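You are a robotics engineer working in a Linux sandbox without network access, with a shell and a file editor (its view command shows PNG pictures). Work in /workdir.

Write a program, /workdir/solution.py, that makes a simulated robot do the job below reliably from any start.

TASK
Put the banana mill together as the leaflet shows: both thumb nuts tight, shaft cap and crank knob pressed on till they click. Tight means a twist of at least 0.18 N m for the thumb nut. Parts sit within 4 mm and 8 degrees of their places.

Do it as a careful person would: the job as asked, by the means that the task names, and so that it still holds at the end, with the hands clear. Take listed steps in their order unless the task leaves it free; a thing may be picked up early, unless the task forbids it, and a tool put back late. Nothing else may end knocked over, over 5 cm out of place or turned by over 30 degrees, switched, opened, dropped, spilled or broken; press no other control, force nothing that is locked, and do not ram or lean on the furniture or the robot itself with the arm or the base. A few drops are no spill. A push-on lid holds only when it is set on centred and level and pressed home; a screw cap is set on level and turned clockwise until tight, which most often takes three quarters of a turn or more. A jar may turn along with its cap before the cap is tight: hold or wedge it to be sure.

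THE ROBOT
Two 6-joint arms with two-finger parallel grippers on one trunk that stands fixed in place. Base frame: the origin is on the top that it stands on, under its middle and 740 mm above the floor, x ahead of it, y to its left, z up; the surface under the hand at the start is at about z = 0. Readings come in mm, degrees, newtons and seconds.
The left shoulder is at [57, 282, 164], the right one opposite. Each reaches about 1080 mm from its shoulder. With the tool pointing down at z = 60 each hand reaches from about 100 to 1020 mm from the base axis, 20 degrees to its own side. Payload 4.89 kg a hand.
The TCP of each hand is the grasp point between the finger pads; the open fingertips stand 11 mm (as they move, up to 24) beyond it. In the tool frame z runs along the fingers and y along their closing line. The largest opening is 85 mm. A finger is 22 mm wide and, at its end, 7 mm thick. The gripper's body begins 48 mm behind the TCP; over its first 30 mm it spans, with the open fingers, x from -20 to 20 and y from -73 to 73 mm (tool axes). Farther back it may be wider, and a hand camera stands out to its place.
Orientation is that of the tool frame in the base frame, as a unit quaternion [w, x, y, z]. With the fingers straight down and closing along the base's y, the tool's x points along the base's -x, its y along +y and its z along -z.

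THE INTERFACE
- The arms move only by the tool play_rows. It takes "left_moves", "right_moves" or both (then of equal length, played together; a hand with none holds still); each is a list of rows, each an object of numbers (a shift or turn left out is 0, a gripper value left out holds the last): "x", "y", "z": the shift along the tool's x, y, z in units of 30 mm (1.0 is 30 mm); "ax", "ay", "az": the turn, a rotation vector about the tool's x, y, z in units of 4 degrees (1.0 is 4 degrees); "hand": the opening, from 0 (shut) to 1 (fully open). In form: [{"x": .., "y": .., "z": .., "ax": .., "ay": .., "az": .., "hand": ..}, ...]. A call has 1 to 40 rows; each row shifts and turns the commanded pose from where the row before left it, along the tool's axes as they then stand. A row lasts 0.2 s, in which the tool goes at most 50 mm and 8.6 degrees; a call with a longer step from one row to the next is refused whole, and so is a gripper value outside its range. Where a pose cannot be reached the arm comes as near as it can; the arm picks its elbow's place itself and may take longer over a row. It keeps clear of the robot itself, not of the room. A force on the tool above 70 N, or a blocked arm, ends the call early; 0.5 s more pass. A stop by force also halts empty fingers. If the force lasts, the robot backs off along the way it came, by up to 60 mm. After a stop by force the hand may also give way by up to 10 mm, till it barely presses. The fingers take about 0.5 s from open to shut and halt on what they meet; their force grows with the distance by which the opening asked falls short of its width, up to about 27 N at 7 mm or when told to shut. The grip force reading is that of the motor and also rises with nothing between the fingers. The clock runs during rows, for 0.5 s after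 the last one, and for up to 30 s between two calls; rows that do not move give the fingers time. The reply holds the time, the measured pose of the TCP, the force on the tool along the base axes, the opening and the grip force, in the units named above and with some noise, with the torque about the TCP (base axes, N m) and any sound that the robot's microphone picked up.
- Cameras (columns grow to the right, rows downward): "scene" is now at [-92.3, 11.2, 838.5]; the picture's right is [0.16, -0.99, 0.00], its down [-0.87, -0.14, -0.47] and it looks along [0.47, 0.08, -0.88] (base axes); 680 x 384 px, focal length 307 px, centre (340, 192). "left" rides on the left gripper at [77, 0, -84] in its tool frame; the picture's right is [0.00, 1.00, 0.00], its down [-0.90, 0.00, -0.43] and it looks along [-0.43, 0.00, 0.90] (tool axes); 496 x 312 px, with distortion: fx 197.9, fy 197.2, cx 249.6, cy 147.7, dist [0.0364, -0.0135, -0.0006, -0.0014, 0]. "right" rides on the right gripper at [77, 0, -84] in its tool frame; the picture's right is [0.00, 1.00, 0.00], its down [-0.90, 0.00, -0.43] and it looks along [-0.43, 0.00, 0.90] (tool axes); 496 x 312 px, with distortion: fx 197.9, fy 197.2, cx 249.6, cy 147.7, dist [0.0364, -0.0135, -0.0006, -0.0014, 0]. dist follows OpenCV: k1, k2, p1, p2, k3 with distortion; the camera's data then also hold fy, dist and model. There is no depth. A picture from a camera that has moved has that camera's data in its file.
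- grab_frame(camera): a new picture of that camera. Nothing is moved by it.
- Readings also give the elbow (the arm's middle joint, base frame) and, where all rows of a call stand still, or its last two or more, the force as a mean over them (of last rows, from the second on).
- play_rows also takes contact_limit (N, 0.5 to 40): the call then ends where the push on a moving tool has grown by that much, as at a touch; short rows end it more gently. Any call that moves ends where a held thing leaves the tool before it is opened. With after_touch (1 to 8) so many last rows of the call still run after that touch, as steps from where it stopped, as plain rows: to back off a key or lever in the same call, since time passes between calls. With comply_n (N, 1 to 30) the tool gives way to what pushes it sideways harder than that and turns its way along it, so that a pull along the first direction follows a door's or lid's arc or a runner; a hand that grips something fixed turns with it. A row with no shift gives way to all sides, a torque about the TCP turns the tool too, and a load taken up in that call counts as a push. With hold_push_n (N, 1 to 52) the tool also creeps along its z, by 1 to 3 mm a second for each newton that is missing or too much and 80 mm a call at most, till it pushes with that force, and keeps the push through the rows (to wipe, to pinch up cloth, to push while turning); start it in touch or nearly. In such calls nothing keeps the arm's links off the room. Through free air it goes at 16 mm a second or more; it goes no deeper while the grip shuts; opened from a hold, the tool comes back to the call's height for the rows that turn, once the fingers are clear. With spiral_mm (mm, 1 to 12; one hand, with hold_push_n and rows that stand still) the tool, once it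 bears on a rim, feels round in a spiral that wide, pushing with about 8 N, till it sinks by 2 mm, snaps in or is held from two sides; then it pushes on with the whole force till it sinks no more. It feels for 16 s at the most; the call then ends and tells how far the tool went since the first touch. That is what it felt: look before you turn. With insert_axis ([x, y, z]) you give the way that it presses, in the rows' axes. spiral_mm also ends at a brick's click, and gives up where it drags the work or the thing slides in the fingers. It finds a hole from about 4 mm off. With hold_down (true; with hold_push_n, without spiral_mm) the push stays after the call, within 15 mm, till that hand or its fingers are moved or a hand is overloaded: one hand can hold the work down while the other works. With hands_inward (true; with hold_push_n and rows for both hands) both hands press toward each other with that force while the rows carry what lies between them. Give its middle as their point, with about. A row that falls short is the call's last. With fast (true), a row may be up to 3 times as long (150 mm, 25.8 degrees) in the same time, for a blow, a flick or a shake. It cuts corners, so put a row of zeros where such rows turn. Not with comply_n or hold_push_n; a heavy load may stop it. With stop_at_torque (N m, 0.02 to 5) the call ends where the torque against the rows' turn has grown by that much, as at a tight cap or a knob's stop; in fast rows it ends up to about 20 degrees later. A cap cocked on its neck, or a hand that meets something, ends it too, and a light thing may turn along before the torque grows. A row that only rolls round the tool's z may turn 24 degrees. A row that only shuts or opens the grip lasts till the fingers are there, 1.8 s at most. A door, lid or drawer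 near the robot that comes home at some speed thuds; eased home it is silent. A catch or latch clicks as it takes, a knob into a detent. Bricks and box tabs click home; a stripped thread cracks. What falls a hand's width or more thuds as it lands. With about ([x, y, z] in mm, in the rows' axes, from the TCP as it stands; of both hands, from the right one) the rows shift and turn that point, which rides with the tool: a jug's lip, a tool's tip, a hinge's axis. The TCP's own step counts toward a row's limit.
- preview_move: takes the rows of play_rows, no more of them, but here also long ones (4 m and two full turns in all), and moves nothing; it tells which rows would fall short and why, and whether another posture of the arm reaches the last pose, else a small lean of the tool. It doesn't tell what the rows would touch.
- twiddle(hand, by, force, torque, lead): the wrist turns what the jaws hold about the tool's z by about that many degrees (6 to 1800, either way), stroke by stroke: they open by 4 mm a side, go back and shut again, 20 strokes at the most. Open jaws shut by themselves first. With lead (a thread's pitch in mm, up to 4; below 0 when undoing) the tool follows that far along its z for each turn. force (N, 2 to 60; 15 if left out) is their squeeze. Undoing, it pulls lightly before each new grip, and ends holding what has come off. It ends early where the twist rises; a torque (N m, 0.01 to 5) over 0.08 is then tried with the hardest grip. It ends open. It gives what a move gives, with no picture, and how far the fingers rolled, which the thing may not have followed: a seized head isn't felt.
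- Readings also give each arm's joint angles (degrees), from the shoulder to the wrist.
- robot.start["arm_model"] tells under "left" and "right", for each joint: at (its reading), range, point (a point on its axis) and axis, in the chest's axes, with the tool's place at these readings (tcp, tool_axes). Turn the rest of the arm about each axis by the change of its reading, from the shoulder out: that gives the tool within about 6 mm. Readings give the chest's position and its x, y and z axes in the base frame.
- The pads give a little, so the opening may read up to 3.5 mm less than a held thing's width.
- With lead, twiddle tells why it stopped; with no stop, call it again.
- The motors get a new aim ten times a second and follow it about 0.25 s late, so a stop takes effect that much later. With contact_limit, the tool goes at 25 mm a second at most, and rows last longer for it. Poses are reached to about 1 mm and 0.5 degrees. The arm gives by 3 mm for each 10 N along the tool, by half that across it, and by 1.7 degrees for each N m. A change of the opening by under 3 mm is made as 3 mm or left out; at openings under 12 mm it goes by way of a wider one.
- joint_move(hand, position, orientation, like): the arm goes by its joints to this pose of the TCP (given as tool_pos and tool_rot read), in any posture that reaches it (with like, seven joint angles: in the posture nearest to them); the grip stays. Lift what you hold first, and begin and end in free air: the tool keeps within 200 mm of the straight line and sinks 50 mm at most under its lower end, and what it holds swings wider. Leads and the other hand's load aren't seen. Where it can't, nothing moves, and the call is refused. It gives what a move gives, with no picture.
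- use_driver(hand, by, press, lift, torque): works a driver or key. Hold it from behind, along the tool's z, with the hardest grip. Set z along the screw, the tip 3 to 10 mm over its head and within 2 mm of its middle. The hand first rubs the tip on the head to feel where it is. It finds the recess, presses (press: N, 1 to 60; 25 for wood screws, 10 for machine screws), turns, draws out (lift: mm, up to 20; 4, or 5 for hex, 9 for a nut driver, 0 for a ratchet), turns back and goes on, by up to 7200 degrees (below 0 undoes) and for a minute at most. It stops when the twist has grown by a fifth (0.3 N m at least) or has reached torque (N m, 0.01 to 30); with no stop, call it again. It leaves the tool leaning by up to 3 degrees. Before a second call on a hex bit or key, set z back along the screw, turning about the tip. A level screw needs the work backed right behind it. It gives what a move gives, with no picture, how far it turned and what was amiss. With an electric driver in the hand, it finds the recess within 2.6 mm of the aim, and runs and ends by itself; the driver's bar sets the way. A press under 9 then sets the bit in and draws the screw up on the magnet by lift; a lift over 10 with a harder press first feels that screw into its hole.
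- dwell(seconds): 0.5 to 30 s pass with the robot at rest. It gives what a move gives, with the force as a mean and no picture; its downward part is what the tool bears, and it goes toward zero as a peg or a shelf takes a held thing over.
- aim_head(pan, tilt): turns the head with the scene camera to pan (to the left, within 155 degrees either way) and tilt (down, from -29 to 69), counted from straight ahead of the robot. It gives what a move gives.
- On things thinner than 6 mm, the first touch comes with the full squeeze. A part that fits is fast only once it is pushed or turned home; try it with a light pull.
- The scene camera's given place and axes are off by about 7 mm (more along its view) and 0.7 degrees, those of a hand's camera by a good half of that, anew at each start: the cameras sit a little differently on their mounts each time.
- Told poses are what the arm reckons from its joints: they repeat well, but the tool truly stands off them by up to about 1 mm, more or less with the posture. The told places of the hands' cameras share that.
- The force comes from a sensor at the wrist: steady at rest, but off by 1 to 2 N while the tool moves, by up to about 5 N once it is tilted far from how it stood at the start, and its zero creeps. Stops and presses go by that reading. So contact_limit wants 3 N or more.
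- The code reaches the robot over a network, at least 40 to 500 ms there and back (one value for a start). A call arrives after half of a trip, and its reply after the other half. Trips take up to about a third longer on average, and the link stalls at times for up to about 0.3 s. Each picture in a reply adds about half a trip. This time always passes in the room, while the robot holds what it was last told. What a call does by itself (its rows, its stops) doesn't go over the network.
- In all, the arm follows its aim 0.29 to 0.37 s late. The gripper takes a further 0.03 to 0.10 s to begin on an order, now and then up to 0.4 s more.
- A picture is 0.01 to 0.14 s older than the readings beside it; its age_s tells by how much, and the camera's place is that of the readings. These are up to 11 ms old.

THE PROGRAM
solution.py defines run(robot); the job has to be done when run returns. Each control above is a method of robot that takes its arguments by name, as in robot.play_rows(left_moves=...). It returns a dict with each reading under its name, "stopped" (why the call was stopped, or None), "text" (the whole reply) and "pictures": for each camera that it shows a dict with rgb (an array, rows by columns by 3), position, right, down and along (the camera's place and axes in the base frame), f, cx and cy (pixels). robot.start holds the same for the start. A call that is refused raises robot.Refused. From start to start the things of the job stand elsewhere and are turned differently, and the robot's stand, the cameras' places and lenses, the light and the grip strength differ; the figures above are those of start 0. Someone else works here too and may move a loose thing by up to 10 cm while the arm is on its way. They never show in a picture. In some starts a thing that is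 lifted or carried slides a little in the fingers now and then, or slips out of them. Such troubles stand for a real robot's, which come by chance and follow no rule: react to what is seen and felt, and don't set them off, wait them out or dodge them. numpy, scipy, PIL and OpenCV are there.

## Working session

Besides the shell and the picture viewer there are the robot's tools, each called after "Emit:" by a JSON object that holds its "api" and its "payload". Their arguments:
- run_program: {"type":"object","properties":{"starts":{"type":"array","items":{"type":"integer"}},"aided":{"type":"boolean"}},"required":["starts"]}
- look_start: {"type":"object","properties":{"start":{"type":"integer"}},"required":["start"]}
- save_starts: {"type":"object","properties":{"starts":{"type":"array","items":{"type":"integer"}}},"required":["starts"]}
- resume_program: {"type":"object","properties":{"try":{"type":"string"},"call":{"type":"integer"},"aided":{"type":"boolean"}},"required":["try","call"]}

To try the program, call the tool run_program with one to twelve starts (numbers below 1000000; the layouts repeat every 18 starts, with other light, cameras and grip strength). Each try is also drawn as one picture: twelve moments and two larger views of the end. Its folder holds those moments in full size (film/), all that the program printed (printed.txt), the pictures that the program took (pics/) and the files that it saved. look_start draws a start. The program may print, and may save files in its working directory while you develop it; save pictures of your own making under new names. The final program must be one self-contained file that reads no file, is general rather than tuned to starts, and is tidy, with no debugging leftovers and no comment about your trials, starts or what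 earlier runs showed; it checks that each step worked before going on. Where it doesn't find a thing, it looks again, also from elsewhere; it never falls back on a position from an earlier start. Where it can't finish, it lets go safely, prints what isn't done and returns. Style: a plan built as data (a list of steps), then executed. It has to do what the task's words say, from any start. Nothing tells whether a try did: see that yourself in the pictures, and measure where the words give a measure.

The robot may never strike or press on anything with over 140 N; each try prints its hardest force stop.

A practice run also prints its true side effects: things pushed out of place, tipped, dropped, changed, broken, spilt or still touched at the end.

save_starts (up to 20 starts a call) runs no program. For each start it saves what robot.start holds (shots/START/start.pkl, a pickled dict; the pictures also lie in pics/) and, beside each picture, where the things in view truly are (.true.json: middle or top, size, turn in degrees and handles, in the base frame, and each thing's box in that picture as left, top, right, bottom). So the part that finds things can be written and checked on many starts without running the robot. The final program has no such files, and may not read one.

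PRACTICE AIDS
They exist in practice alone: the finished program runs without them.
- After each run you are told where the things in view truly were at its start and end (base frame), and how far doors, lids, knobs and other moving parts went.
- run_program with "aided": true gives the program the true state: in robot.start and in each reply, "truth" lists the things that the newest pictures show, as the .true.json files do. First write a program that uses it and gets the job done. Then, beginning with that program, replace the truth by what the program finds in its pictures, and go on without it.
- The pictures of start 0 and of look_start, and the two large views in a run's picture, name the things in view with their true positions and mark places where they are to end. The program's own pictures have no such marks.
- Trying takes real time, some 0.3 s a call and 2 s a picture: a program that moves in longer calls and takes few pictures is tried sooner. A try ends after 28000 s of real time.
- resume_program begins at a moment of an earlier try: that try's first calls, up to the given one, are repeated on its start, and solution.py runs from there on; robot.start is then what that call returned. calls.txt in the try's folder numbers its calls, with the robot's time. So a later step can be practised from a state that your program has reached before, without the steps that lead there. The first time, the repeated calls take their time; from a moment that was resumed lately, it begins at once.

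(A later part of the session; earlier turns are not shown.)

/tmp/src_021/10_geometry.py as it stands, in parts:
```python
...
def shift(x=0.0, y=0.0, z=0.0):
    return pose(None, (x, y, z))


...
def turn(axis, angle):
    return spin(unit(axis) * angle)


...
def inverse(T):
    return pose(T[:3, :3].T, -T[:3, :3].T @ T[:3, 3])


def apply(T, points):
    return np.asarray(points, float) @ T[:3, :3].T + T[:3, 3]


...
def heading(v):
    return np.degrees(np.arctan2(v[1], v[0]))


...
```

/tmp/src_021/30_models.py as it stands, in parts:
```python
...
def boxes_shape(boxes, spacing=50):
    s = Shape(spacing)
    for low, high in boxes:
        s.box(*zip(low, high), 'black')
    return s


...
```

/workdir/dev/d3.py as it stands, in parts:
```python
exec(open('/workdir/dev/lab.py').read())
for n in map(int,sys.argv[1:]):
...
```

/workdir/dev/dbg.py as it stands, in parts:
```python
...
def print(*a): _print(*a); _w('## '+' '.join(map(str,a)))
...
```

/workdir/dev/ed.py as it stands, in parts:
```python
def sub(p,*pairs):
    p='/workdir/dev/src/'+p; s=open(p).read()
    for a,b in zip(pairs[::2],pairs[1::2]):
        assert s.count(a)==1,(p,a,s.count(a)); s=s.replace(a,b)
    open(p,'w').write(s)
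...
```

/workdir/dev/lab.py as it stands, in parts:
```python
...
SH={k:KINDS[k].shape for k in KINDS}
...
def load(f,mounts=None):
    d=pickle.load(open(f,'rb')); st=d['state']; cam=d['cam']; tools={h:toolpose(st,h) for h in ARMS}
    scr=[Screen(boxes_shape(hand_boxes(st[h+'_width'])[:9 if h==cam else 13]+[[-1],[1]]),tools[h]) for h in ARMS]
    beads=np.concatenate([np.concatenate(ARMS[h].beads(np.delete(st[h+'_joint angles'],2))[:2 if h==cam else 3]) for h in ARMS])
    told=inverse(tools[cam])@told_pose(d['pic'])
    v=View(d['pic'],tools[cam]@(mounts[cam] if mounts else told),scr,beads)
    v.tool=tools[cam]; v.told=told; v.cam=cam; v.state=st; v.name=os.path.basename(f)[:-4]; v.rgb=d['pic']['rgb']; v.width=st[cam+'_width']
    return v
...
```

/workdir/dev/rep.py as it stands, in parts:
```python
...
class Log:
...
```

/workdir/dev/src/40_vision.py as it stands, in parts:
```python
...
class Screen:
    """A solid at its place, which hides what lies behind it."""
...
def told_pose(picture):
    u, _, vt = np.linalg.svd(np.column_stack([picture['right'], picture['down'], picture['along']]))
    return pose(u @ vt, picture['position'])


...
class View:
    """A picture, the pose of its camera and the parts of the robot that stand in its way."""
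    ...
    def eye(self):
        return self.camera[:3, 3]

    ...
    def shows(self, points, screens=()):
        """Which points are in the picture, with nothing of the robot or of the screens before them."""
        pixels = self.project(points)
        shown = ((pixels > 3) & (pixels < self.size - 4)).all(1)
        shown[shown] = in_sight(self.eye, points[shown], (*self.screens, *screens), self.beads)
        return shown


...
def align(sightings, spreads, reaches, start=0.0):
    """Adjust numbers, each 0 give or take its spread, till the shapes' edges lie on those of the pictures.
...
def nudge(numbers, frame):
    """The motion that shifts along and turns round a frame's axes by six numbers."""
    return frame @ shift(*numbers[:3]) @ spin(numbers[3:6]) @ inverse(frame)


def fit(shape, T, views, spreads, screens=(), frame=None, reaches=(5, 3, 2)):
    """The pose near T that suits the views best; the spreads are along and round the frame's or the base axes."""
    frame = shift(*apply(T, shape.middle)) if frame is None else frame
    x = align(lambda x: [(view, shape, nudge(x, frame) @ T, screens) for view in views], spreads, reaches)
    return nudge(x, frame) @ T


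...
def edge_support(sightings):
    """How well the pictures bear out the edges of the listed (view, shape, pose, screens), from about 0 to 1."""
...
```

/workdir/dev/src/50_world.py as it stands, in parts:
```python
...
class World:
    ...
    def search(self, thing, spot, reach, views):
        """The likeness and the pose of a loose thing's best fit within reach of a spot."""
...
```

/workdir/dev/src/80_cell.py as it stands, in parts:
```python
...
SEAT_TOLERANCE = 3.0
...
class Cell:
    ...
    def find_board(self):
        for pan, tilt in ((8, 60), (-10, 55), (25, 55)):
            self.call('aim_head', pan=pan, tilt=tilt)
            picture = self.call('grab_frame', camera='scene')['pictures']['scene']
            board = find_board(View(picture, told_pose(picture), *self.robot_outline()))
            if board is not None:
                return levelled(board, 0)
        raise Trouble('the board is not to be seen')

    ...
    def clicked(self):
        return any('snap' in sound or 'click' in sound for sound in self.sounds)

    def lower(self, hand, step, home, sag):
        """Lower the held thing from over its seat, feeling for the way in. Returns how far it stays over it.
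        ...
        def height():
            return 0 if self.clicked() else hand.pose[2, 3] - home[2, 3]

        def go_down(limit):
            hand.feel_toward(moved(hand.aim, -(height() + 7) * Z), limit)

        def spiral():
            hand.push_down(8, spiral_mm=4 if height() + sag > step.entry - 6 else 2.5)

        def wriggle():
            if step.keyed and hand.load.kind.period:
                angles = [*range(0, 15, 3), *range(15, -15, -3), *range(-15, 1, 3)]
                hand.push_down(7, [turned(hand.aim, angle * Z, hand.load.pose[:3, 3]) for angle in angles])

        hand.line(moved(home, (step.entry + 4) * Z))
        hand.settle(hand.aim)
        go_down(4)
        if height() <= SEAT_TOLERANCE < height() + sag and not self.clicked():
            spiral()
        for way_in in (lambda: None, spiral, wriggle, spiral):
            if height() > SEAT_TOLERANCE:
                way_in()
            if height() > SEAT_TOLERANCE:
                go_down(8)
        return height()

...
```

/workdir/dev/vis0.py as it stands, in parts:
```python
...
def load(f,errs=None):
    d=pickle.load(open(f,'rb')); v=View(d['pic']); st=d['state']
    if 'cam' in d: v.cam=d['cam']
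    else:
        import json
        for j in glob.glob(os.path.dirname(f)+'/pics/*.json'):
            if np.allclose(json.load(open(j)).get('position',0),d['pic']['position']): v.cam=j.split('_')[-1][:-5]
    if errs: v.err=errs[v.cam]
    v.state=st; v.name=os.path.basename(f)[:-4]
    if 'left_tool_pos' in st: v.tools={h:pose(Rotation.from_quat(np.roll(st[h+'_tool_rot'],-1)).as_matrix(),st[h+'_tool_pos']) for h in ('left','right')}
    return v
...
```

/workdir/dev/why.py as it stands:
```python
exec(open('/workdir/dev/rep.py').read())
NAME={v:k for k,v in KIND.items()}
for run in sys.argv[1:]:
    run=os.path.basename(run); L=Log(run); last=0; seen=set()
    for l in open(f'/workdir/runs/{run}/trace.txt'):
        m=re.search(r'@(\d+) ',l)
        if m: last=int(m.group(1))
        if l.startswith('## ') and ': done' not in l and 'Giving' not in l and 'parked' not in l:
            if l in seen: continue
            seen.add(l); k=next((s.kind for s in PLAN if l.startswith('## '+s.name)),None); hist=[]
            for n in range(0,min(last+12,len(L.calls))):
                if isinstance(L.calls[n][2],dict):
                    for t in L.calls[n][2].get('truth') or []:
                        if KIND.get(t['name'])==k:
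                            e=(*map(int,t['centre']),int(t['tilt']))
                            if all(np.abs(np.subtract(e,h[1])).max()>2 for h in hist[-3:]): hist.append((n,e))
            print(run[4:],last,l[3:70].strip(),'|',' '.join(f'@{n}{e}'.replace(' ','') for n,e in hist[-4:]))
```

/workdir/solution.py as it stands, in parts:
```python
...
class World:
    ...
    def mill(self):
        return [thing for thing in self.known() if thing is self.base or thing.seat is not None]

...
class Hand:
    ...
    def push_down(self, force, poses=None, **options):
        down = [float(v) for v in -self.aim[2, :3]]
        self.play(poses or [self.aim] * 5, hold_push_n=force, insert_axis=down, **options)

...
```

```bash
cd /workdir; export OMP_NUM_THREADS=1 OPENBLAS_NUM_THREADS=1
cat > dev/drift2.py <<'E'
exec(open('/workdir/dev/lab.py').read())
# the base's place, picture by picture, from a run's own pictures
s,bx,by=int(sys.argv[1]),float(sys.argv[2]),float(sys.argv[3]); run=glob.glob(f'/workdir/runs/*_start{s}')[-1]
B=shift(bx,by,16)@turn(Z,-90); base=SH['base']
calls=[l.split() for l in open(run+'/calls.txt') if l[0].isdigit()]
grabs=[int(c[0]) for c in calls if c[3]=='grab_frame']; tw=[int(c[0]) for c in calls if c[3]=='twiddle']
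files=[f for f in sorted(glob.glob(run+'/pics/*.json')) if not os.path.basename(f).startswith('000')]
print(len(grabs),len(files),'twiddles',tw)
V=[]
for f,g in zip(files,grabs):
    if 'scene' in f: continue
    d=json.load(open(f)); d['rgb']=cv2.imread(f[:-5]+'.png')[:,:,::-1]
    v=View(d,told_pose(d),[],np.zeros((0,4))); v.told=v.camera; v.hand=f.split('_')[-1][:-5]; v.n=int(os.path.basename(f)[:3]); v.call=g
    v.screens=[Screen(boxes_shape([((-130,35,60),(130,120,62))]),v.camera)]
    if v.shows(apply(B,[(x,y,15) for x in(-90,90) for y in(-50,50)])).sum()>=2 and np.linalg.norm(v.eye-B[:3,3])<430: V.append(v)
M={}
for h in('left','right'):
    own=[v for v in V if v.hand==h and v.call<70]
    x=align(lambda x:[(v,base,v.told@inverse(v.told@nudge(x,np.eye(4)))@B,()) for v in own],(5,5,7,1,1,1),(9,6,4,2,2)); M[h]=nudge(x,np.eye(4))
stack=[Screen(SH['hopper'],B@shift(z=60.3)),Screen(SH['cup'],B@shift(z=15.8))]
out=[]
for v in V:
    v.camera=v.told@M[v.hand]; sc=stack if v.call>110 else ()
    T=fit(base,B,[v],(4,4,0.1,0.05,0.05,3),sc,reaches=(7,4,2)); e=edge_support([(v,base,T,sc)])
    if e>0.35: out.append('c%d/p%d%s(%.1f %.1f %.1f)'%(v.call,v.n,v.hand[0],*(T-B)[:2,3],heading(T[:3,0])+90))
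print(s,' '.join(out))
E
(python3 dev/drift2.py 122 325 20 > /tmp/d122.txt; python3 dev/drift2.py 128 375 120 > /tmp/d128.txt) & python3 dev/drift2.py 124 375 20; wait; cat /tmp/d122.txt /tmp/d128.txt
```

```text
117 117 twiddles [255, 257, 260, 297, 299, 301]
124 c6/p7l(-0.2 -1.0 -0.3) c12/p15l(0.1 0.3 0.1) c14/p17l(-0.3 -0.1 0.0) c16/p20l(0.0 0.2 -0.0) c18/p22l(0.4 0.1 -0.0) c20/p25l(-0.1 -0.4 -0.0) c27/p34r(0.2 -0.5 0.0) c29/p36r(-0.2 -0.2 0.2) c31/p39r(0.5 -0.1 0.1) c33/p41r(0.2 -0.3 0.3) c35/p44r(1.0 0.1 0.3) c37/p47r(0.8 -0.8 0.1) c40/p51l(1.1 -0.9 0.4) c54/p69l(0.2 -0.0 -0.0) c61/p77l(-1.1 -0.1 0.2) c63/p80l(-1.6 -0.4 0.1) c66/p84l(-1.4 -0.5 0.2) c83/p104l(-1.4 0.1 0.2) c95/p118l(-1.0 -0.6 0.5) c108/p132l(-1.4 -0.1 0.2) c114/p139l(-1.6 -0.2 0.3) c116/p141l(-1.4 -0.8 -0.0) c118/p143l(-1.4 -0.1 0.2) c121/p147r(-1.1 -1.4 0.6) c123/p149r(-1.8 -1.6 0.6) c133/p160r(-1.2 -0.4 0.4) c139/p167r(-1.1 -0.4 0.5) c144/p172r(-0.4 0.1 -0.0) c150/p179r(-2.4 -0.7 0.4) c161/p191r(-0.8 -0.7 0.4) c169/p200r(-0.7 -0.9 0.4) c171/p202r(-0.1 -0.2 0.2) c174/p205r(-0.3 -0.6 0.8) c189/p222r(-1.9 -1.1 0.6) c195/p228r(-1.8 -1.1 0.6) c197/p230r(-0.6 3.0 -1.3) c202/p236l(1.1 0.1 1.6) c204/p238l(-1.0 -0.4 0.2) c207/p241l(0.9 -0.1 2.2) c222/p257l(-1.3 0.5 0.1) c224/p259l(-1.6 0.3 -0.0) c226/p261l(-1.3 0.0 0.3) c229/p265r(-1.3 -2.6 0.3) c233/p269r(-1.7 -1.5 -0.2) c242/p279r(-0.9 -0.6 0.4) c247/p284r(-1.3 -0.6 0.6) c249/p286r(-0.9 -0.2 0.4) c251/p288r(-0.5 -0.5 0.7) c263/p302r(-1.1 -1.2 0.7) c265/p305r(-0.5 0.4 0.7) c268/p308r(-0.8 -0.5 1.1) c283/p323r(-2.0 -0.9 0.7) c288/p329r(-2.1 -0.9 0.6) c290/p331r(-1.8 0.1 0.3) c304/p347r(-2.7 -1.4 0.1) c306/p349r(-2.4 -0.2 -0.2) c310/p353r(-2.2 -0.9 -0.4) c312/p356r(-2.3 0.0 0.2) c316/p360r(-4.4 -1.7 -0.4) c318/p362r(-3.6 -0.4 0.1) c326/p370r(-2.3 -1.7 0.3)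 c331/p375r(-2.6 -1.6 0.3) c333/p377r(-2.2 -0.1 0.5) c335/p379r(-2.4 -0.2 -0.6) c337/p382r(-2.6 -1.5 0.1) c339/p384r(-2.0 -2.9 0.2) c341/p386r(-2.7 -1.7 0.1) c349/p394r(-2.6 -1.5 0.2) c358/p403r(-2.7 -1.5 0.2) c360/p405r(-2.1 -0.8 -0.3) c362/p407r(-2.1 -0.7 0.6) c373/p419r(-2.6 -1.3 0.1) c375/p421r(-2.0 -0.5 -0.4) c377/p423r(-2.3 -0.9 0.4) c379/p425r(-2.0 -0.0 0.2) c381/p427r(-2.1 -0.3 0.3) c401/p448r(-2.5 0.6 0.2) c403/p450r(-1.2 -1.1 0.1) c405/p452r(-2.1 -0.3 -0.2) c413/p460r(-2.9 -0.8 0.2) c417/p464r(-1.8 -0.1 -0.5)
117 117 twiddles [274, 277, 280, 319, 321, 324]
122 c10/p12l(0.3 -0.2 -0.2) c12/p15l(-0.3 -0.7 -0.0) c14/p17l(-0.6 -0.1 0.1) c16/p20l(-0.8 0.2 0.2) c18/p23l(0.0 0.0 0.3) c20/p26l(-1.4 -0.2 0.0) c27/p35r(-0.2 -0.5 0.2) c29/p37r(-0.8 -0.3 -0.3) c31/p40r(-0.4 0.4 0.2) c33/p42r(-0.5 -0.2 0.1) c35/p45r(-1.8 1.0 0.1) c37/p48r(-0.4 -1.4 0.1) c53/p69l(-0.4 -0.2 0.1) c59/p76l(-0.5 -0.0 0.2) c61/p78l(-0.4 0.2 0.1) c63/p81l(-0.6 -0.2 -0.1) c88/p110l(-0.5 0.3 -0.1) c112/p138l(-0.4 0.2 0.1) c114/p140l(-0.7 0.1 0.1) c116/p142l(-0.8 -0.2 -0.1) c119/p146r(-0.3 -0.9 0.1) c121/p148r(-0.4 -0.0 0.1) c123/p150r(-0.1 -0.5 0.0) c132/p160r(2.0 -0.7 -1.9) c137/p166r(0.7 -1.2 -1.0) c139/p168r(-2.3 0.7 -0.0) c142/p172r(-2.1 -1.3 -0.0) c159/p191r(-0.2 -0.6 0.2) c168/p201r(-0.5 -0.5 0.1) c170/p203r(-2.0 0.5 0.4) c173/p206r(-2.0 -1.5 0.1) c193/p229r(-2.6 4.0 -0.1) c202/p239r(-0.4 -0.8 -0.2) c211/p249r(-2.7 -3.0 2.1) c213/p251r(-3.4 -3.8 2.1) c215/p253r(-4.3 -2.9 2.0) c218/p256l(-2.9 -2.7 2.4) c220/p259l(-3.1 -1.8 2.3) c223/p262l(2.6 -2.1 2.3) c239/p279l(-2.9 -1.3 2.3) c241/p281l(-2.8 -1.6 2.2) c243/p283l(-2.8 -1.6 2.3) c250/p291r(-3.2 -2.9 1.9) c259/p300r(-3.0 -2.5 2.5) c265/p306r(-3.1 -2.7 2.3) c267/p309r(-5.2 -3.2 2.1) c283/p327r(-2.9 -2.0 2.5) c285/p330r(-4.6 -0.9 2.1) c288/p333r(-4.8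 -3.1 2.4) c305/p350r(-3.6 -2.8 2.4) c311/p357r(-3.5 -3.3 2.3) c315/p361r(-3.4 -4.1 1.4) c327/p375r(-3.7 -3.3 1.7) c329/p377r(-4.0 -1.6 1.6) c331/p379r(-4.2 -1.4 1.9) c333/p381r(0.2 -1.8 -2.0) c339/p388r(-3.5 -1.2 2.0) c341/p390r(-5.3 -3.4 2.1) c349/p398r(-3.8 -2.6 1.7) c354/p403r(-3.9 -2.5 1.9) c358/p407r(-2.8 -3.4 1.3) c361/p411l(-4.9 -3.5 1.9) c375/p425l(-1.7 -1.0 4.0) c382/p432l(-4.1 -2.1 1.9) c384/p434l(-4.0 -2.0 1.8) c395/p446l(-4.3 -2.1 1.9) c397/p448l(-3.8 -2.3 1.8) c402/p453r(-3.1 -3.7 1.8) c404/p455r(-4.0 -2.9 1.9) c406/p457r(-3.7 -2.3 1.9) c410/p461r(-5.1 -4.2 1.9) c419/p471r(-3.8 -2.2 1.9) c425/p477r(-4.2 -2.5 1.9)
128 128 twiddles [253, 255, 257, 298, 300, 304]
128 c10/p12l(1.6 -0.1 0.1) c12/p15l(-0.1 -0.6 0.1) c14/p18l(-0.6 -0.0 0.2) c16/p21l(-0.7 0.6 0.2) c19/p25l(-1.1 0.2 0.1) c21/p28l(-0.0 0.2 0.2) c28/p37r(0.1 -0.2 0.4) c30/p39r(-0.3 -0.8 -0.3) c32/p42r(0.5 -0.9 0.0) c34/p45r(-0.5 -1.0 0.3) c36/p48r(0.5 -1.3 0.1) c38/p51r(0.1 -0.6 -0.2) c53/p70l(-0.3 -0.2 0.1) c59/p77l(-0.5 -0.0 -0.1) c61/p80l(-0.3 -0.1 0.1) c63/p82l(-0.4 0.1 -0.0) c87/p111l(-0.3 -0.1 0.0) c95/p120l(4.0 -0.1 2.8) c111/p137l(-0.8 0.0 0.1) c113/p140l(-0.3 -0.2 -0.3) c115/p142l(-0.8 0.7 0.4) c117/p144l(-1.2 0.6 -0.0) c119/p146l(-2.1 0.2 -0.1) c129/p158l(-0.8 -0.1 -0.1) c135/p164l(-1.0 0.1 0.0) c137/p166l(-0.9 -0.0 0.5) c139/p169l(-0.4 -0.2 -0.1) c155/p187r(0.3 -1.2 -0.1) c161/p193r(0.3 -1.1 -0.1) c163/p196r(-0.2 -1.4 0.0) c165/p198r(0.4 -1.6 0.0) c180/p215r(0.7 -0.8 -0.5) c188/p223r(0.0 -0.9 0.2) c193/p229r(0.2 -0.6 0.1) c196/p232l(2.6 0.3 1.8) c198/p234l(2.4 0.3 -1.5) c201/p237l(2.6 0.8 1.6) c217/p254l(-0.5 -0.1 0.2) c219/p257l(-1.1 0.0 0.4) c221/p259l(-1.3 0.5 -0.6) c223/p261l(3.2 2.8 -2.0) c237/p276l(-0.9 0.3 0.3) c244/p284l(1.8 2.5 2.5) c246/p286l(1.5 2.2 2.1) c260/p302l(1.0 2.6 3.0) c262/p305l(1.6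 2.7 2.9) c279/p323r(2.0 1.4 3.1) c287/p331r(1.7 1.0 3.2) c291/p335r(2.7 0.4 2.9) c307/p353r(1.7 0.8 3.1) c311/p357r(2.6 0.6 2.5) c314/p361l(1.2 0.9 2.9) c316/p363l(1.5 1.2 3.0) c318/p365l(0.4 1.7 2.1) c345/p393l(4.1 0.7 4.6) c347/p395l(1.9 -0.1 2.9) c349/p397l(2.0 -2.8 2.5) c351/p399l(0.4 2.2 2.1) c368/p417l(2.2 1.5 3.7) c374/p423l(-1.7 1.1 0.1) c376/p425l(1.1 2.1 2.1) c378/p427l(0.8 1.9 3.3) c381/p431r(0.9 4.1 2.6) c393/p443r(3.6 0.5 2.0) c403/p453r(2.0 0.4 2.8) c408/p458r(1.5 0.3 2.8) c417/p468r(2.4 0.7 3.1) c421/p472r(2.6 0.0 2.7) c426/p477l(0.5 1.9 3.2) c431/p482r(4.5 2.0 3.2) c449/p501r(1.9 0.1 2.9) c451/p503r(2.8 -0.3 2.8) c459/p511r(1.7 0.6 3.0) c463/p515r(2.1 1.2 2.8)
```

```bash
cd /workdir; grep -n "    def play" -A48 solution.py; cat dev/ed.py; grep -n "def lower" dev/src/*.py
```

```text
1150:    def play(self, poses, width=None, **options):
1151-        """Go through the poses, one a row. Returns why the robot stopped, or None."""
1152-        for first in range(0, len(poses), 40):
1153-            rows, aim = [], self.aim
1154-            for T in poses[first:first + 40]:
1155-                step, aim = inverse(aim) @ T, T
1156-                numbers = map(float, [*step[:3, 3] / 30, *spin_of(step) / 4])
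1157-                rows.append(dict(zip(('x', 'y', 'z', 'ax', 'ay', 'az'), numbers)))
1158-            if width is not None:
1159-                rows[0]['hand'] = float(np.clip(width / FULL_WIDTH, 0, 1))
1160-            stopped = self.cell.call('play_rows', **{f'{self.name}_moves': rows}, **options)['stopped']
1161-            self.aim = self.pose if stopped or 'hold_push_n' in options else aim
1162-            self.check_load(stopped)
1163-            if stopped:
1164-                return stopped
1165-        return None
1166-
1167-    def check_load(self, stopped):
1168-        if self.load is None:
1169-            return
1170-        thing = self.load
1171-        thing.pose = self.pose @ self.grip
1172-        if self.width < 1.5 or 'left the tool' in (stopped or ''):
1173-            self.load, thing.lost = None, True
1174-            raise Trouble(f'the {thing.kind.name} slipped out of the fingers')
1175-
1176-    @property
1177-    def pace(self):
1178-        return 1.0 if self.load is None else 0.65
1179-
1180-    def straight(self, start, goal, step=np.inf):
1181-        distance, angle = gap(start, goal)
1182-        rows = max(distance / step, distance / self.ROW_SHIFT / self.pace, angle / self.ROW_TURN / self.pace)
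1183-        count = max(1, int(np.ceil(rows)))
1184-        return [between(start, goal, (i + 1) / count) for i in range(count)]
1185-
1186-    def line(self, goal, step=20.0, width=None):
1187-        stopped = self.play(self.straight(self.aim, goal, step) + [goal], width)
1188-        if stopped:
1189-            raise Trouble(f'the {self.name} hand was stopped: {stopped}')
1190-
1191-    def feel_toward(self, goal, limit, step=3.0):
1192-        """Go straight toward the goal till the push on the tool has grown by the limit."""
1193-        return self.play(self.straight(self.aim, goal, step), contact_limit=limit)
1194-
1195-    def push_down(self, force, poses=None, **options):
1196-        down = [float(v) for v in -self.aim[2, :3]]
1197-        self.play(poses or [self.aim] * 5, hold_push_n=force, insert_axis=down, **options)
1198-
def sub(p,*pairs):
    p='/workdir/dev/src/'+p; s=open(p).read()
    for a,b in zip(pairs[::2],pairs[1::2]):
        assert s.count(a)==1,(p,a,s.count(a)); s=s.replace(a,b)
    open(p,'w').write(s)
def cut(p,a,b,new):
    p='/workdir/dev/src/'+p; s=open(p).read(); i=s.index(a); j=s.index(b,i) if b else len(s); open(p,'w').write(s[:i]+new+s[j:])
dev/src/80_cell.py:311:    def lower(self, hand, step, home, sag):
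```

```bash
cd /workdir; python3 - <<'E'
exec(open('/workdir/dev/ed.py').read())
sub('80_cell.py',
'''        def go_down(limit):
''','''        def may_stand_high():
            return not self.clicked() and height() + sag > SEAT_TOLERANCE

        def go_down(limit):
''',
'''        def spiral():
            hand.push_down(8, spiral_mm=4 if height() + sag > step.entry - 6 else 2.5)
''','''        def spiral():
            """Push straight first, since feeling round with a thing that is already in would drag the mill."""
            hand.push_down(8)
            if may_stand_high():
                hand.push_down(8, spiral_mm=4 if height() + sag > step.entry - 6 else 2.5)
''',
'''        if height() <= SEAT_TOLERANCE < height() + sag and not self.clicked():
''','''        if height() <= SEAT_TOLERANCE and may_stand_high():
''')
E
bash dev/mkd.sh; grep -n "def lower" -A42 solution.py | head -50
```

```text
1808:    def lower(self, hand, step, home, sag):
1809-        """Lower the held thing from over its seat, feeling for the way in. Returns how far it stays over it.
1810-
1811-        The thing may truly be higher than that by its sag in the fingers, which has only been seen, not felt.
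1812-        """
1813-        def height():
1814-            return 0 if self.clicked() else hand.pose[2, 3] - home[2, 3]
1815-
1816-        def may_stand_high():
1817-            return not self.clicked() and height() + sag > SEAT_TOLERANCE
1818-
1819-        def go_down(limit):
1820-            hand.feel_toward(moved(hand.aim, -(height() + 7) * Z), limit)
1821-
1822-        def spiral():
1823-            """Push straight first, since feeling round with a thing that is already in would drag the mill."""
1824-            hand.push_down(8)
1825-            if may_stand_high():
1826-                hand.push_down(8, spiral_mm=4 if height() + sag > step.entry - 6 else 2.5)
1827-
1828-        def wriggle():
1829-            if step.keyed and hand.load.kind.period:
1830-                angles = [*range(0, 15, 3), *range(15, -15, -3), *range(-15, 1, 3)]
1831-                hand.push_down(7, [turned(hand.aim, angle * Z, hand.load.pose[:3, 3]) for angle in angles])
1832-
1833-        hand.line(moved(home, (step.entry + 4) * Z))
1834-        hand.settle(hand.aim)
1835-        go_down(4)
1836-        if height() <= SEAT_TOLERANCE and may_stand_high():
1837-            spiral()
1838-        for way_in in (lambda: None, spiral, wriggle, spiral):
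1839-            if height() > SEAT_TOLERANCE:
1840-                way_in()
1841-            if height() > SEAT_TOLERANCE:
1842-                go_down(8)
1843-        return height()
1844-
1845-    def fit_in(self, step, thing, move):
1846-        """Carry a held thing to its seat and leave it there."""
1847-        hand, seat, self.sounds = move.hand, inverse(self.seat_frame(step)) @ move.goal, []
1848-        first_grip = hand.grip
1849-        hand.carry(moved(move.goal @ inverse(hand.grip), (step.proud + step.entry + 16) * Z))
1850-        for doubtful in (False,) if step.keyed else (False, True):
```

Emit:
{"api": "run_program", "payload": {"starts": [122,128,100,102,113,120], "aided": true}}

```text
start 122: the program ran to its end; ended at 1330 s after 434 calls; force stops 0; side effects: none; picture: runs/027_start122/film.png
truly, at the start (base frame, mm): yellow catch cup middle [273.0, 335.0, 36.0], turned -173.0 degrees; mill hopper middle [401.0, 307.0, 48.0], turned -84.0 degrees; sieve plate middle [113.0, 76.0, 12.0], turned -84.0 degrees; masher paddle middle [405.0, -146.0, 53.0], turned -90.0 degrees; spacer sleeve middle [266.0, -405.0, 8.0], turned 172.0 degrees; spacer sleeve middle [385.0, -322.0, 38.0], turned -4.0 degrees; bridge bar middle [210.0, 20.0, 30.0], turned -90.0 degrees; mill crank middle [172.0, -171.0, 28.0], turned 155.0 degrees; thumb nut middle [275.0, -266.0, 24.0], turned 98.0 degrees; thumb nut middle [287.0, -334.0, 24.0], turned -26.0 degrees; shaft cap middle [463.0, -12.0, 24.0], turned 60.0 degrees; crank knob middle [259.0, -176.0, 27.0], turned -144.0 degrees; mill leaflet middle [597.0, 20.0, 133.0], turned -90.0 degrees; mill base middle [325.0, 20.0, 93.0], turned -90.0 degrees; green prep board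 middle [325.0, 20.0, 15.0], turned -90.0 degrees
truly, at the end (base frame, mm): yellow catch cup middle [324.0, 20.0, 52.0], turned 169.0 degrees; mill hopper middle [326.0, 19.0, 109.0], turned -90.0 degrees; sieve plate middle [326.0, 19.0, 115.0], turned -9.0 degrees; masher paddle middle [326.0, 13.0, 143.0], turned -89.0 degrees; spacer sleeve middle [325.0, -48.0, 126.0], turned -21.0 degrees; spacer sleeve middle [324.0, 88.0, 126.0], turned 68.0 degrees; bridge bar middle [326.0, 20.0, 152.0], turned -90.0 degrees; mill crank middle [325.0, 1.0, 168.0], turned -90.0 degrees; thumb nut middle [325.0, 88.0, 163.0], turned 122.0 degrees; thumb nut middle [325.0, -48.0, 163.0], turned -10.0 degrees; shaft cap middle [326.0, 19.0, 179.0], turned 45.0 degrees; crank knob middle [325.0, -21.0, 182.0], turned -68.0 degrees
cup into the ring: done
hopper over the posts: done
sieve into the hopper: done
paddle onto the pin: done
left sleeve: done
right sleeve: done
bridge over the posts: done
left thumb nut: done
right thumb nut: done
crank onto the shaft: done
shaft cap: done
crank knob: done

start 128: the program ran to its end; ended at 1381 s after 425 calls; force stops 0; side effects: none; picture: runs/027_start128/film.png
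truly, at the start (base frame, mm): yellow catch cup middle [162.0, 257.0, 20.0], turned -120.0 degrees; mill hopper middle [448.0, 426.0, 48.0], turned -95.0 degrees; sieve plate middle [311.0, 300.0, 28.0], turned 119.0 degrees; masher paddle middle [489.0, -4.0, 53.0], turned 96.0 degrees; spacer sleeve middle [526.0, -259.0, 38.0], turned -2.0 degrees; spacer sleeve middle [417.0, -242.0, 38.0], turned -118.0 degrees; bridge bar middle [260.0, 120.0, 30.0], turned -90.0 degrees; mill crank middle [175.0, 181.0, 10.0], turned -118.0 degrees; thumb nut middle [334.0, -158.0, 24.0], turned 138.0 degrees; thumb nut middle [510.0, -196.0, 24.0], turned -101.0 degrees; shaft cap middle [490.0, -94.0, 24.0], turned 165.0 degrees; crank knob middle [166.0, -111.0, 11.0], turned -65.0 degrees; mill leaflet middle [647.0, 120.0, 133.0], turned -90.0 degrees; mill base middle [375.0, 120.0, 93.0], turned -90.0 degrees; green prep board middle [375.0, 120.0, 15.0], turned -90.0 degrees
truly, at the end (base frame, mm): yellow catch cup middle [372.0, 121.0, 52.0], turned 61.0 degrees; mill hopper middle [372.0, 119.0, 109.0], turned 91.0 degrees; sieve plate middle [373.0, 120.0, 115.0], turned 94.0 degrees; masher paddle middle [367.0, 123.0, 143.0], turned 151.0 degrees; bridge bar middle [372.0, 119.0, 152.0], turned -89.0 degrees; mill crank middle [374.0, 102.0, 168.0], turned -88.0 degrees; thumb nut middle [372.0, 188.0, 163.0], turned 162.0 degrees; thumb nut middle [374.0, 52.0, 163.0], turned -86.0 degrees; shaft cap middle [373.0, 120.0, 179.0], turned -164.0 degrees; crank knob middle [375.0, 80.0, 182.0], turned -80.0 degrees
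cup into the ring: done
hopper over the posts: done
sieve into the hopper: done
paddle onto the pin: done
left sleeve: done
right sleeve: done
bridge over the posts: done
left thumb nut: done
right thumb nut: done
crank onto the shaft: done
shaft cap: done
crank knob: done

start 100: the program ran to its end; ended at 1576 s after 462 calls; force stops 0; side effects: none; picture: runs/027_start100/film.png
truly, at the start (base frame, mm): yellow catch cup middle [259.0, 252.0, 36.0], turned -176.0 degrees; mill hopper middle [394.0, 404.0, 48.0], turned 113.0 degrees; masher paddle middle [480.0, -61.0, 53.0], turned 165.0 degrees; spacer sleeve middle [485.0, -166.0, 38.0], turned 93.0 degrees; spacer sleeve middle [351.0, -179.0, 38.0], turned 159.0 degrees; bridge bar middle [260.0, 120.0, 30.0], turned -90.0 degrees; mill crank middle [233.0, -205.0, 28.0], turned -79.0 degrees; thumb nut middle [325.0, -230.0, 24.0], turned -92.0 degrees; thumb nut middle [493.0, -250.0, 24.0], turned -54.0 degrees; crank knob middle [310.0, -67.0, 27.0], turned -167.0 degrees; mill leaflet middle [647.0, 120.0, 133.0], turned -90.0 degrees; mill base middle [375.0, 120.0, 93.0], turned -90.0 degrees; green prep board middle [375.0, 120.0, 15.0], turned -90.0 degrees
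truly, at the end (base frame, mm): yellow catch cup middle [374.0, 120.0, 52.0], turned 151.0 degrees; mill hopper middle [375.0, 119.0, 109.0], turned 90.0 degrees; sieve plate middle [374.0, 120.0, 115.0], turned 134.0 degrees; masher paddle middle [369.0, 123.0, 143.0], turned 150.0 degrees; bridge bar middle [375.0, 120.0, 152.0], turned -90.0 degrees; mill crank middle [375.0, 102.0, 168.0], turned -89.0 degrees; thumb nut middle [374.0, 188.0, 163.0], turned -77.0 degrees; thumb nut middle [374.0, 52.0, 163.0], turned -39.0 degrees; shaft cap middle [374.0, 120.0, 179.0], turned 46.0 degrees; crank knob middle [375.0, 81.0, 182.0], turned -110.0 degrees
cup into the ring: the cup has moved
cup into the ring: the cup is not where it was
cup into the ring: done
hopper over the posts: done
sieve into the hopper: done
paddle onto the pin: done
left sleeve: done
right sleeve: done
bridge over the posts: done
left thumb nut: done
right thumb nut: done
crank onto the shaft: done
shaft cap: done
crank knob: the knob slipped out of the fingers
crank knob: done

start 102: the program ran to its end; ended at 1330 s after 444 calls; force stops 0; side effects: none; picture: runs/027_start102/film.png
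truly, at the start (base frame, mm): yellow catch cup middle [275.0, 180.0, 36.0], turned -90.0 degrees; mill hopper middle [470.0, 337.0, 48.0], turned -115.0 degrees; sieve plate middle [268.0, 291.0, 28.0], turned -166.0 degrees; masher paddle middle [475.0, -195.0, 53.0], turned 157.0 degrees; spacer sleeve middle [346.0, -256.0, 38.0], turned 166.0 degrees; spacer sleeve middle [531.0, -323.0, 38.0], turned -139.0 degrees; bridge bar middle [260.0, 20.0, 30.0], turned -90.0 degrees; mill crank middle [312.0, -345.0, 28.0], turned -161.0 degrees; thumb nut middle [425.0, -367.0, 24.0], turned -158.0 degrees; thumb nut middle [519.0, -274.0, 24.0], turned 72.0 degrees; shaft cap middle [466.0, -33.0, 24.0], turned 176.0 degrees; crank knob middle [306.0, -184.0, 27.0], turned -116.0 degrees; mill leaflet middle [647.0, 20.0, 133.0], turned -90.0 degrees; mill base middle [375.0, 20.0, 93.0], turned -90.0 degrees; green prep board middle [375.0, 20.0, 15.0], turned -90.0 degrees
truly, at the end (base frame, mm): yellow catch cup middle [374.0, 19.0, 52.0], turned -91.0 degrees; mill hopper middle [374.0, 19.0, 109.0], turned 90.0 degrees; sieve plate middle [374.0, 20.0, 115.0], turned -172.0 degrees; masher paddle middle [369.0, 23.0, 143.0], turned 150.0 degrees; spacer sleeve middle [374.0, 87.0, 126.0], turned -142.0 degrees; spacer sleeve middle [375.0, -49.0, 126.0], turned -82.0 degrees; bridge bar middle [375.0, 20.0, 152.0], turned -90.0 degrees; mill crank middle [375.0, 2.0, 168.0], turned -90.0 degrees; thumb nut middle [375.0, 87.0, 163.0], turned -116.0 degrees; thumb nut middle [374.0, -49.0, 163.0], turned 79.0 degrees; shaft cap middle [374.0, 20.0, 179.0], turned 113.0 degrees; crank knob middle [375.0, -20.0, 182.0], turned -175.0 degrees
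cup into the ring: done
hopper over the posts: done
sieve into the hopper: done
paddle onto the pin: done
left sleeve: done
right sleeve: the sleeve slipped out of the fingers
right sleeve: done
bridge over the posts: done
left thumb nut: done
right thumb nut: the nut is not where it was
right thumb nut: done
crank onto the shaft: done
shaft cap: done
crank knob: done

start 113: the program ran to its end; ended at 1376 s after 427 calls; force stops 0; side effects: none; picture: runs/027_start113/film.png
truly, at the start (base frame, mm): yellow catch cup middle [173.0, 57.0, 20.0], turned 159.0 degrees; mill hopper middle [440.0, 355.0, 48.0], turned 7.0 degrees; sieve plate middle [247.0, 346.0, 28.0], turned 25.0 degrees; masher paddle middle [484.0, 0.0, 53.0], turned 67.0 degrees; spacer sleeve middle [428.0, -188.0, 38.0], turned 144.0 degrees; spacer sleeve middle [360.0, -267.0, 38.0], turned 58.0 degrees; bridge bar middle [260.0, 70.0, 30.0], turned -90.0 degrees; mill crank middle [231.0, -214.0, 28.0], turned 50.0 degrees; thumb nut middle [488.0, -312.0, 24.0], turned -110.0 degrees; thumb nut middle [363.0, -217.0, 24.0], turned 37.0 degrees; shaft cap middle [466.0, 206.0, 24.0], turned 130.0 degrees; crank knob middle [298.0, -169.0, 27.0], turned -176.0 degrees; mill leaflet middle [647.0, 70.0, 133.0], turned -90.0 degrees; mill base middle [375.0, 70.0, 93.0], turned -90.0 degrees; green prep board middle [375.0, 70.0, 15.0], turned -90.0 degrees
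truly, at the end (base frame, mm): yellow catch cup middle [375.0, 69.0, 52.0], turned 171.0 degrees; mill hopper middle [374.0, 68.0, 109.0], turned -90.0 degrees; sieve plate middle [374.0, 69.0, 115.0], turned 7.0 degrees; masher paddle middle [380.0, 72.0, 143.0], turned 29.0 degrees; spacer sleeve middle [374.0, 138.0, 126.0], turned -169.0 degrees; spacer sleeve middle [373.0, 1.0, 126.0], turned 111.0 degrees; bridge bar middle [374.0, 69.0, 152.0], turned -90.0 degrees; mill crank middle [374.0, 51.0, 168.0], turned -92.0 degrees; thumb nut middle [374.0, 1.0, 163.0], turned -78.0 degrees; thumb nut middle [374.0, 137.0, 163.0], turned 43.0 degrees; shaft cap middle [375.0, 69.0, 179.0], turned 140.0 degrees; crank knob middle [373.0, 29.0, 182.0], turned -67.0 degrees
cup into the ring: done
hopper over the posts: done
sieve into the hopper: done
paddle onto the pin: done
left sleeve: done
right sleeve: done
bridge over the posts: done
left thumb nut: done
right thumb nut: done
crank onto the shaft: done
shaft cap: done
crank knob: done

start 120: the program ran to its end; ended at 1371 s after 440 calls; force stops 0; side effects: none; picture: runs/027_start120/film.png
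truly, at the start (base frame, mm): yellow catch cup middle [275.0, 180.0, 36.0], turned -90.0 degrees; mill hopper middle [470.0, 337.0, 48.0], turned -115.0 degrees; sieve plate middle [268.0, 291.0, 28.0], turned -166.0 degrees; masher paddle middle [475.0, -194.0, 53.0], turned 157.0 degrees; spacer sleeve middle [346.0, -256.0, 38.0], turned 166.0 degrees; spacer sleeve middle [531.0, -323.0, 38.0], turned -138.0 degrees; bridge bar middle [260.0, 20.0, 30.0], turned -90.0 degrees; mill crank middle [312.0, -345.0, 28.0], turned -161.0 degrees; thumb nut middle [425.0, -367.0, 24.0], turned -158.0 degrees; thumb nut middle [519.0, -274.0, 24.0], turned 72.0 degrees; shaft cap middle [466.0, -33.0, 24.0], turned 176.0 degrees; crank knob middle [307.0, -184.0, 27.0], turned -116.0 degrees; mill leaflet middle [647.0, 20.0, 133.0], turned -90.0 degrees; mill base middle [375.0, 20.0, 93.0], turned -90.0 degrees; green prep board middle [375.0, 20.0, 15.0], turned -90.0 degrees
truly, at the end (base frame, mm): yellow catch cup middle [374.0, 19.0, 52.0], turned -90.0 degrees; mill hopper middle [375.0, 19.0, 109.0], turned 90.0 degrees; sieve plate middle [374.0, 18.0, 115.0], turned -168.0 degrees; masher paddle middle [369.0, 22.0, 143.0], turned 150.0 degrees; spacer sleeve middle [374.0, -49.0, 126.0], turned -138.0 degrees; spacer sleeve middle [373.0, 87.0, 126.0], turned -75.0 degrees; bridge bar middle [375.0, 19.0, 152.0], turned -90.0 degrees; mill crank middle [375.0, 1.0, 168.0], turned -90.0 degrees; thumb nut middle [374.0, 88.0, 163.0], turned -113.0 degrees; thumb nut middle [374.0, -48.0, 163.0], turned 83.0 degrees; shaft cap middle [375.0, 19.0, 179.0], turned 104.0 degrees; crank knob middle [375.0, -21.0, 182.0], turned -174.0 degrees
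cup into the ring: done
hopper over the posts: the hopper slipped out of the fingers
hopper over the posts: done
sieve into the hopper: done
paddle onto the pin: done
left sleeve: done
right sleeve: done
bridge over the posts: done
left thumb nut: done
right thumb nut: done
crank onto the shaft: done
shaft cap: done
crank knob: done
```

```bash
cd /workdir; export OMP_NUM_THREADS=1 OPENBLAS_NUM_THREADS=1
cat > dev/pushes.py <<'E'
exec(open('/workdir/dev/rep.py').read())
for run in sys.argv[1:]:
    run=os.path.basename(run); L=Log(run); last=0; lows=[]
    for l in open(f'/workdir/runs/{run}/trace.txt'):
        m=re.search(r'@(\d+) ',l)
        if m: last=int(m.group(1))
        if l.startswith('lower('): lows.append((last,l.strip()))
    prev=None
    for n,e in enumerate(L.calls):
        if not isinstance(e[2],dict): continue
        b=[(*t['centre'][:2],t['yaw']) for t in e[2].get('truth') or [] if t['name']=='mill base']
        mv=b and prev and b!=prev
        a=e[1] if isinstance(e[1],dict) else {}
        if a.get('hold_push_n') in (7,8) or mv:
            h='left' if 'left_moves' in a or a.get('hand')=='left' else 'right'
            lw=next((l for k,l in lows if k>=n),'?'); p0,p1=L.calls[n-1][2],e[2]
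            print(run[4:],n,e[0],lw[6:72],'| push',a.get('hold_push_n'),'sp',a.get('spiral_mm'),p0.get(h+'_tool_pos'),'->',p1.get(h+'_tool_pos'),('MOVED',prev,b) if mv else '')
        prev=b or prev
    for n,e in enumerate(L.calls):
        if e[0]=='twiddle' and e[2]['stopped']: print('   ',n,e[1]['by'],e[1]['torque'],e[2]['stopped'][:110])
    print('   heard:',[(n,e[2].get('heard')) for n,e in enumerate(L.calls) if isinstance(e[2],dict) and e[2].get('heard')])
E
python3 dev/pushes.py runs/027_* | cut -c1-420; python3 dev/why.py runs/027_*
```

```text
start100 261 twiddle right nut (373.5 50.7 194.7|t176 h-135) 2.55) -> -2.93 0.0s | push None sp None [374.2, 188.4, 186.5] -> [373.9, 188.3, 183.5] ('MOVED', [(375.0, 120.0, -90.0)], [(374.0, 120.0, -90.0)])
start100 263 twiddle right nut (373.5 50.7 194.7|t176 h-135) 2.55) -> -2.93 0.0s | push None sp None [374.6, 188.3, 186.3] -> [374.1, 188.6, 185.4] ('MOVED', [(374.0, 120.0, -90.0)], [(375.0, 120.0, -90.0)])
start100 301 twiddle right crank (374.3 120.0 185.4|t178 h-90) 0) -> -1.10 0.0s | push None sp None [375.1, 52.5, 186.8] -> [374.8, 52.2, 183.6] ('MOVED', [(375.0, 120.0, -90.0)], [(374.0, 120.0, -90.0)])
    263 1800 0.28 the twist at the wrist rose to the torque asked for
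    305 1800 0.28 the twist at the wrist rose to the torque asked for
   heard: [(371, 'snap'), (454, 'snap')]
start102 322 twiddle right crank (373.9 19.4 183.3|t180 h-86) 0) -> 1.00 0.0s | push None sp None [375.6, -48.2, 186.4] -> [374.1, -48.9, 182.3] ('MOVED', [(375.0, 20.0, -90.0)], [(374.0, 20.0, -90.0)])
start102 325 twiddle right crank (373.9 19.4 183.3|t180 h-86) 0) -> 1.00 0.0s | push None sp None [375.1, -48.5, 186.3] -> [374.5, -48.8, 185.7] ('MOVED', [(374.0, 20.0, -90.0)], [(374.0, 19.0, -90.0)])
    275 1800 0.28 the twist at the wrist rose to the torque asked for
    325 1800 0.28 the twist at the wrist rose to the torque asked for
   heard: [(393, 'snap'), (436, 'snap')]
start113 287 play_rows right nut (372.7 0.4 195.2|t175 h-135) 2.08) -> -2.85 0.0s | push 8 sp None [373.2, 0.5, 196.6] -> [373.4, 0.8, 192.3] 
start113 298 twiddle right crank (373.8 71.1 183.0|t180 h89) 0) -> -0.16 0.0s | push None sp None [375.1, 1.8, 186.7] -> [374.5, 2.5, 183.6] ('MOVED', [(375.0, 70.0, -90.0)], [(374.0, 70.0, -90.0)])
start113 301 twiddle right crank (373.8 71.1 183.0|t180 h89) 0) -> -0.16 0.0s | push None sp None [374.8, 1.4, 186.7] -> [373.7, 1.7, 183.7] ('MOVED', [(374.0, 70.0, -90.0)], [(374.0, 69.0, -90.0)])
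start113 365 play_rows left cap (374.9 69.4 199.5|t180 h180) 0) -> 2.08 0.0s | push 8 sp None [375.2, 68.6, 205.7] -> [375.0, 68.7, 201.6] 
    261 1800 0.28 the twist at the wrist rose to the torque asked for
    303 1800 0.28 the twist at the wrist rose to the torque asked for
   heard: [(378, 'snap'), (419, 'snap')]
start120 231 play_rows left bridge (374.7 18.2 169.3|t176 h90) 0) -> 2.15 0.0s | push 8 sp None [375.1, 17.6, 176.3] -> [375.9, 17.7, 171.5] 
start120 313 twiddle right crank (373.6 18.0 183.8|t180 h-89) 0) -> 0.51 0.0s | push None sp None [374.7, -48.8, 186.3] -> [374.5, -48.1, 183.0] ('MOVED', [(375.0, 20.0, -90.0)], [(374.0, 20.0, -90.0)])
    274 1800 0.28 the twist at the wrist rose to the torque asked for
    317 1800 0.28 the twist at the wrist rose to the torque asked for
   heard: [(390, 'snap'), (432, 'snap')]
start122 208 play_rows right sleeve (312.9 -59.4 140.2|t134 h-135) 0) -> -0.33 0.0s | push 8 sp None [312.3, -60.0, 204.3] -> [312.2, -60.1, 197.8] 
start122 209 play_rows right sleeve (312.9 -59.4 140.2|t134 h-135) 0) -> -0.33 0.0s | push 8 sp 2.5 [312.2, -60.1, 197.8] -> [311.0, -61.9, 139.9] 
start122 265 play_rows right nut (326.0 88.6 193.9|t175 h-135) 1.25) -> -2.40 0.0s | push 8 sp None [326.4, 88.9, 196.6] -> [325.9, 89.0, 191.5] 
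start122 308 play_rows right nut (329.6 -46.0 195.0|t174 h-150) 3.17) -> -0.29 0.0s | push 8 sp None [329.4, -45.6, 198.2] -> [330.3, -44.8, 194.7] 
    280 1800 0.28 the twist at the wrist rose to the torque asked for
    326 1800 0.28 the twist at the wrist rose to the torque asked for
   heard: [(395, 'snap'), (426, 'snap')]
start128 239 play_rows left nut (371.2 189.4 196.8|t175 h165) 4.00) -> -1.85 0.0s | push None sp None [371.2, 189.1, 207.3] -> [371.7, 188.8, 194.9] ('MOVED', [(375.0, 120.0, -90.0)], [(374.0, 120.0, -89.0)])
start128 250 twiddle right nut (373.9 52.6 192.6|t180 h-133) 0) -> -0.30 0.0s | push None sp None [372.7, 189.1, 186.3] -> [372.4, 189.1, 183.6] ('MOVED', [(374.0, 120.0, -89.0)], [(374.0, 121.0, -89.0)])
start128 252 twiddle right nut (373.9 52.6 192.6|t180 h-133) 0) -> -0.30 0.0s | push None sp None [372.3, 189.0, 186.3] -> [371.8, 189.0, 182.8] ('MOVED', [(374.0, 121.0, -89.0)], [(373.0, 121.0, -89.0)])
start128 293 twiddle left crank (373.1 116.0 183.9|t150 h91) 0) -> 1.08 0.0s | push None sp None [375.1, 53.0, 186.0] -> [374.3, 52.8, 182.3] ('MOVED', [(373.0, 121.0, -89.0)], [(373.0, 120.0, -89.0)])
    255 1800 0.28 the twist at the wrist rose to the torque asked for
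    296 1800 0.28 the twist at the wrist rose to the torque asked for
   heard: [(387, 'snap'), (417, 'snap')]
start100 44 cup into the ring: the cup has moved | @0(259,252,36,0) @43(314,277,36,0) @44(345,291,36,0)
start100 48 cup into the ring: the cup is not where it was | @0(259,252,36,0) @43(314,277,36,0) @44(345,291,36,0)
start100 396 crank knob: the knob slipped out of the fingers | @0(310,-67,27,85) @395(310,-67,86,85) @396(361,-81,27,86)
start102 179 right sleeve: the sleeve slipped out of the fingers | @157(531,-323,38,0) @178(531,-323,67,0) @179(508,-256,38,0) @180(375,88,127,0)
start102 286 right thumb nut: the nut is not where it was | @258(375,88,171,0) @269(374,88,167,0) @271(375,88,164,0) @271(472,-193,24,0)
start120 73 hopper over the posts: the hopper slipped out of the fingers | @0(470,337,48,0) @72(469,337,78,0) @73(449,274,51,9) @74(443,274,48,0)
```

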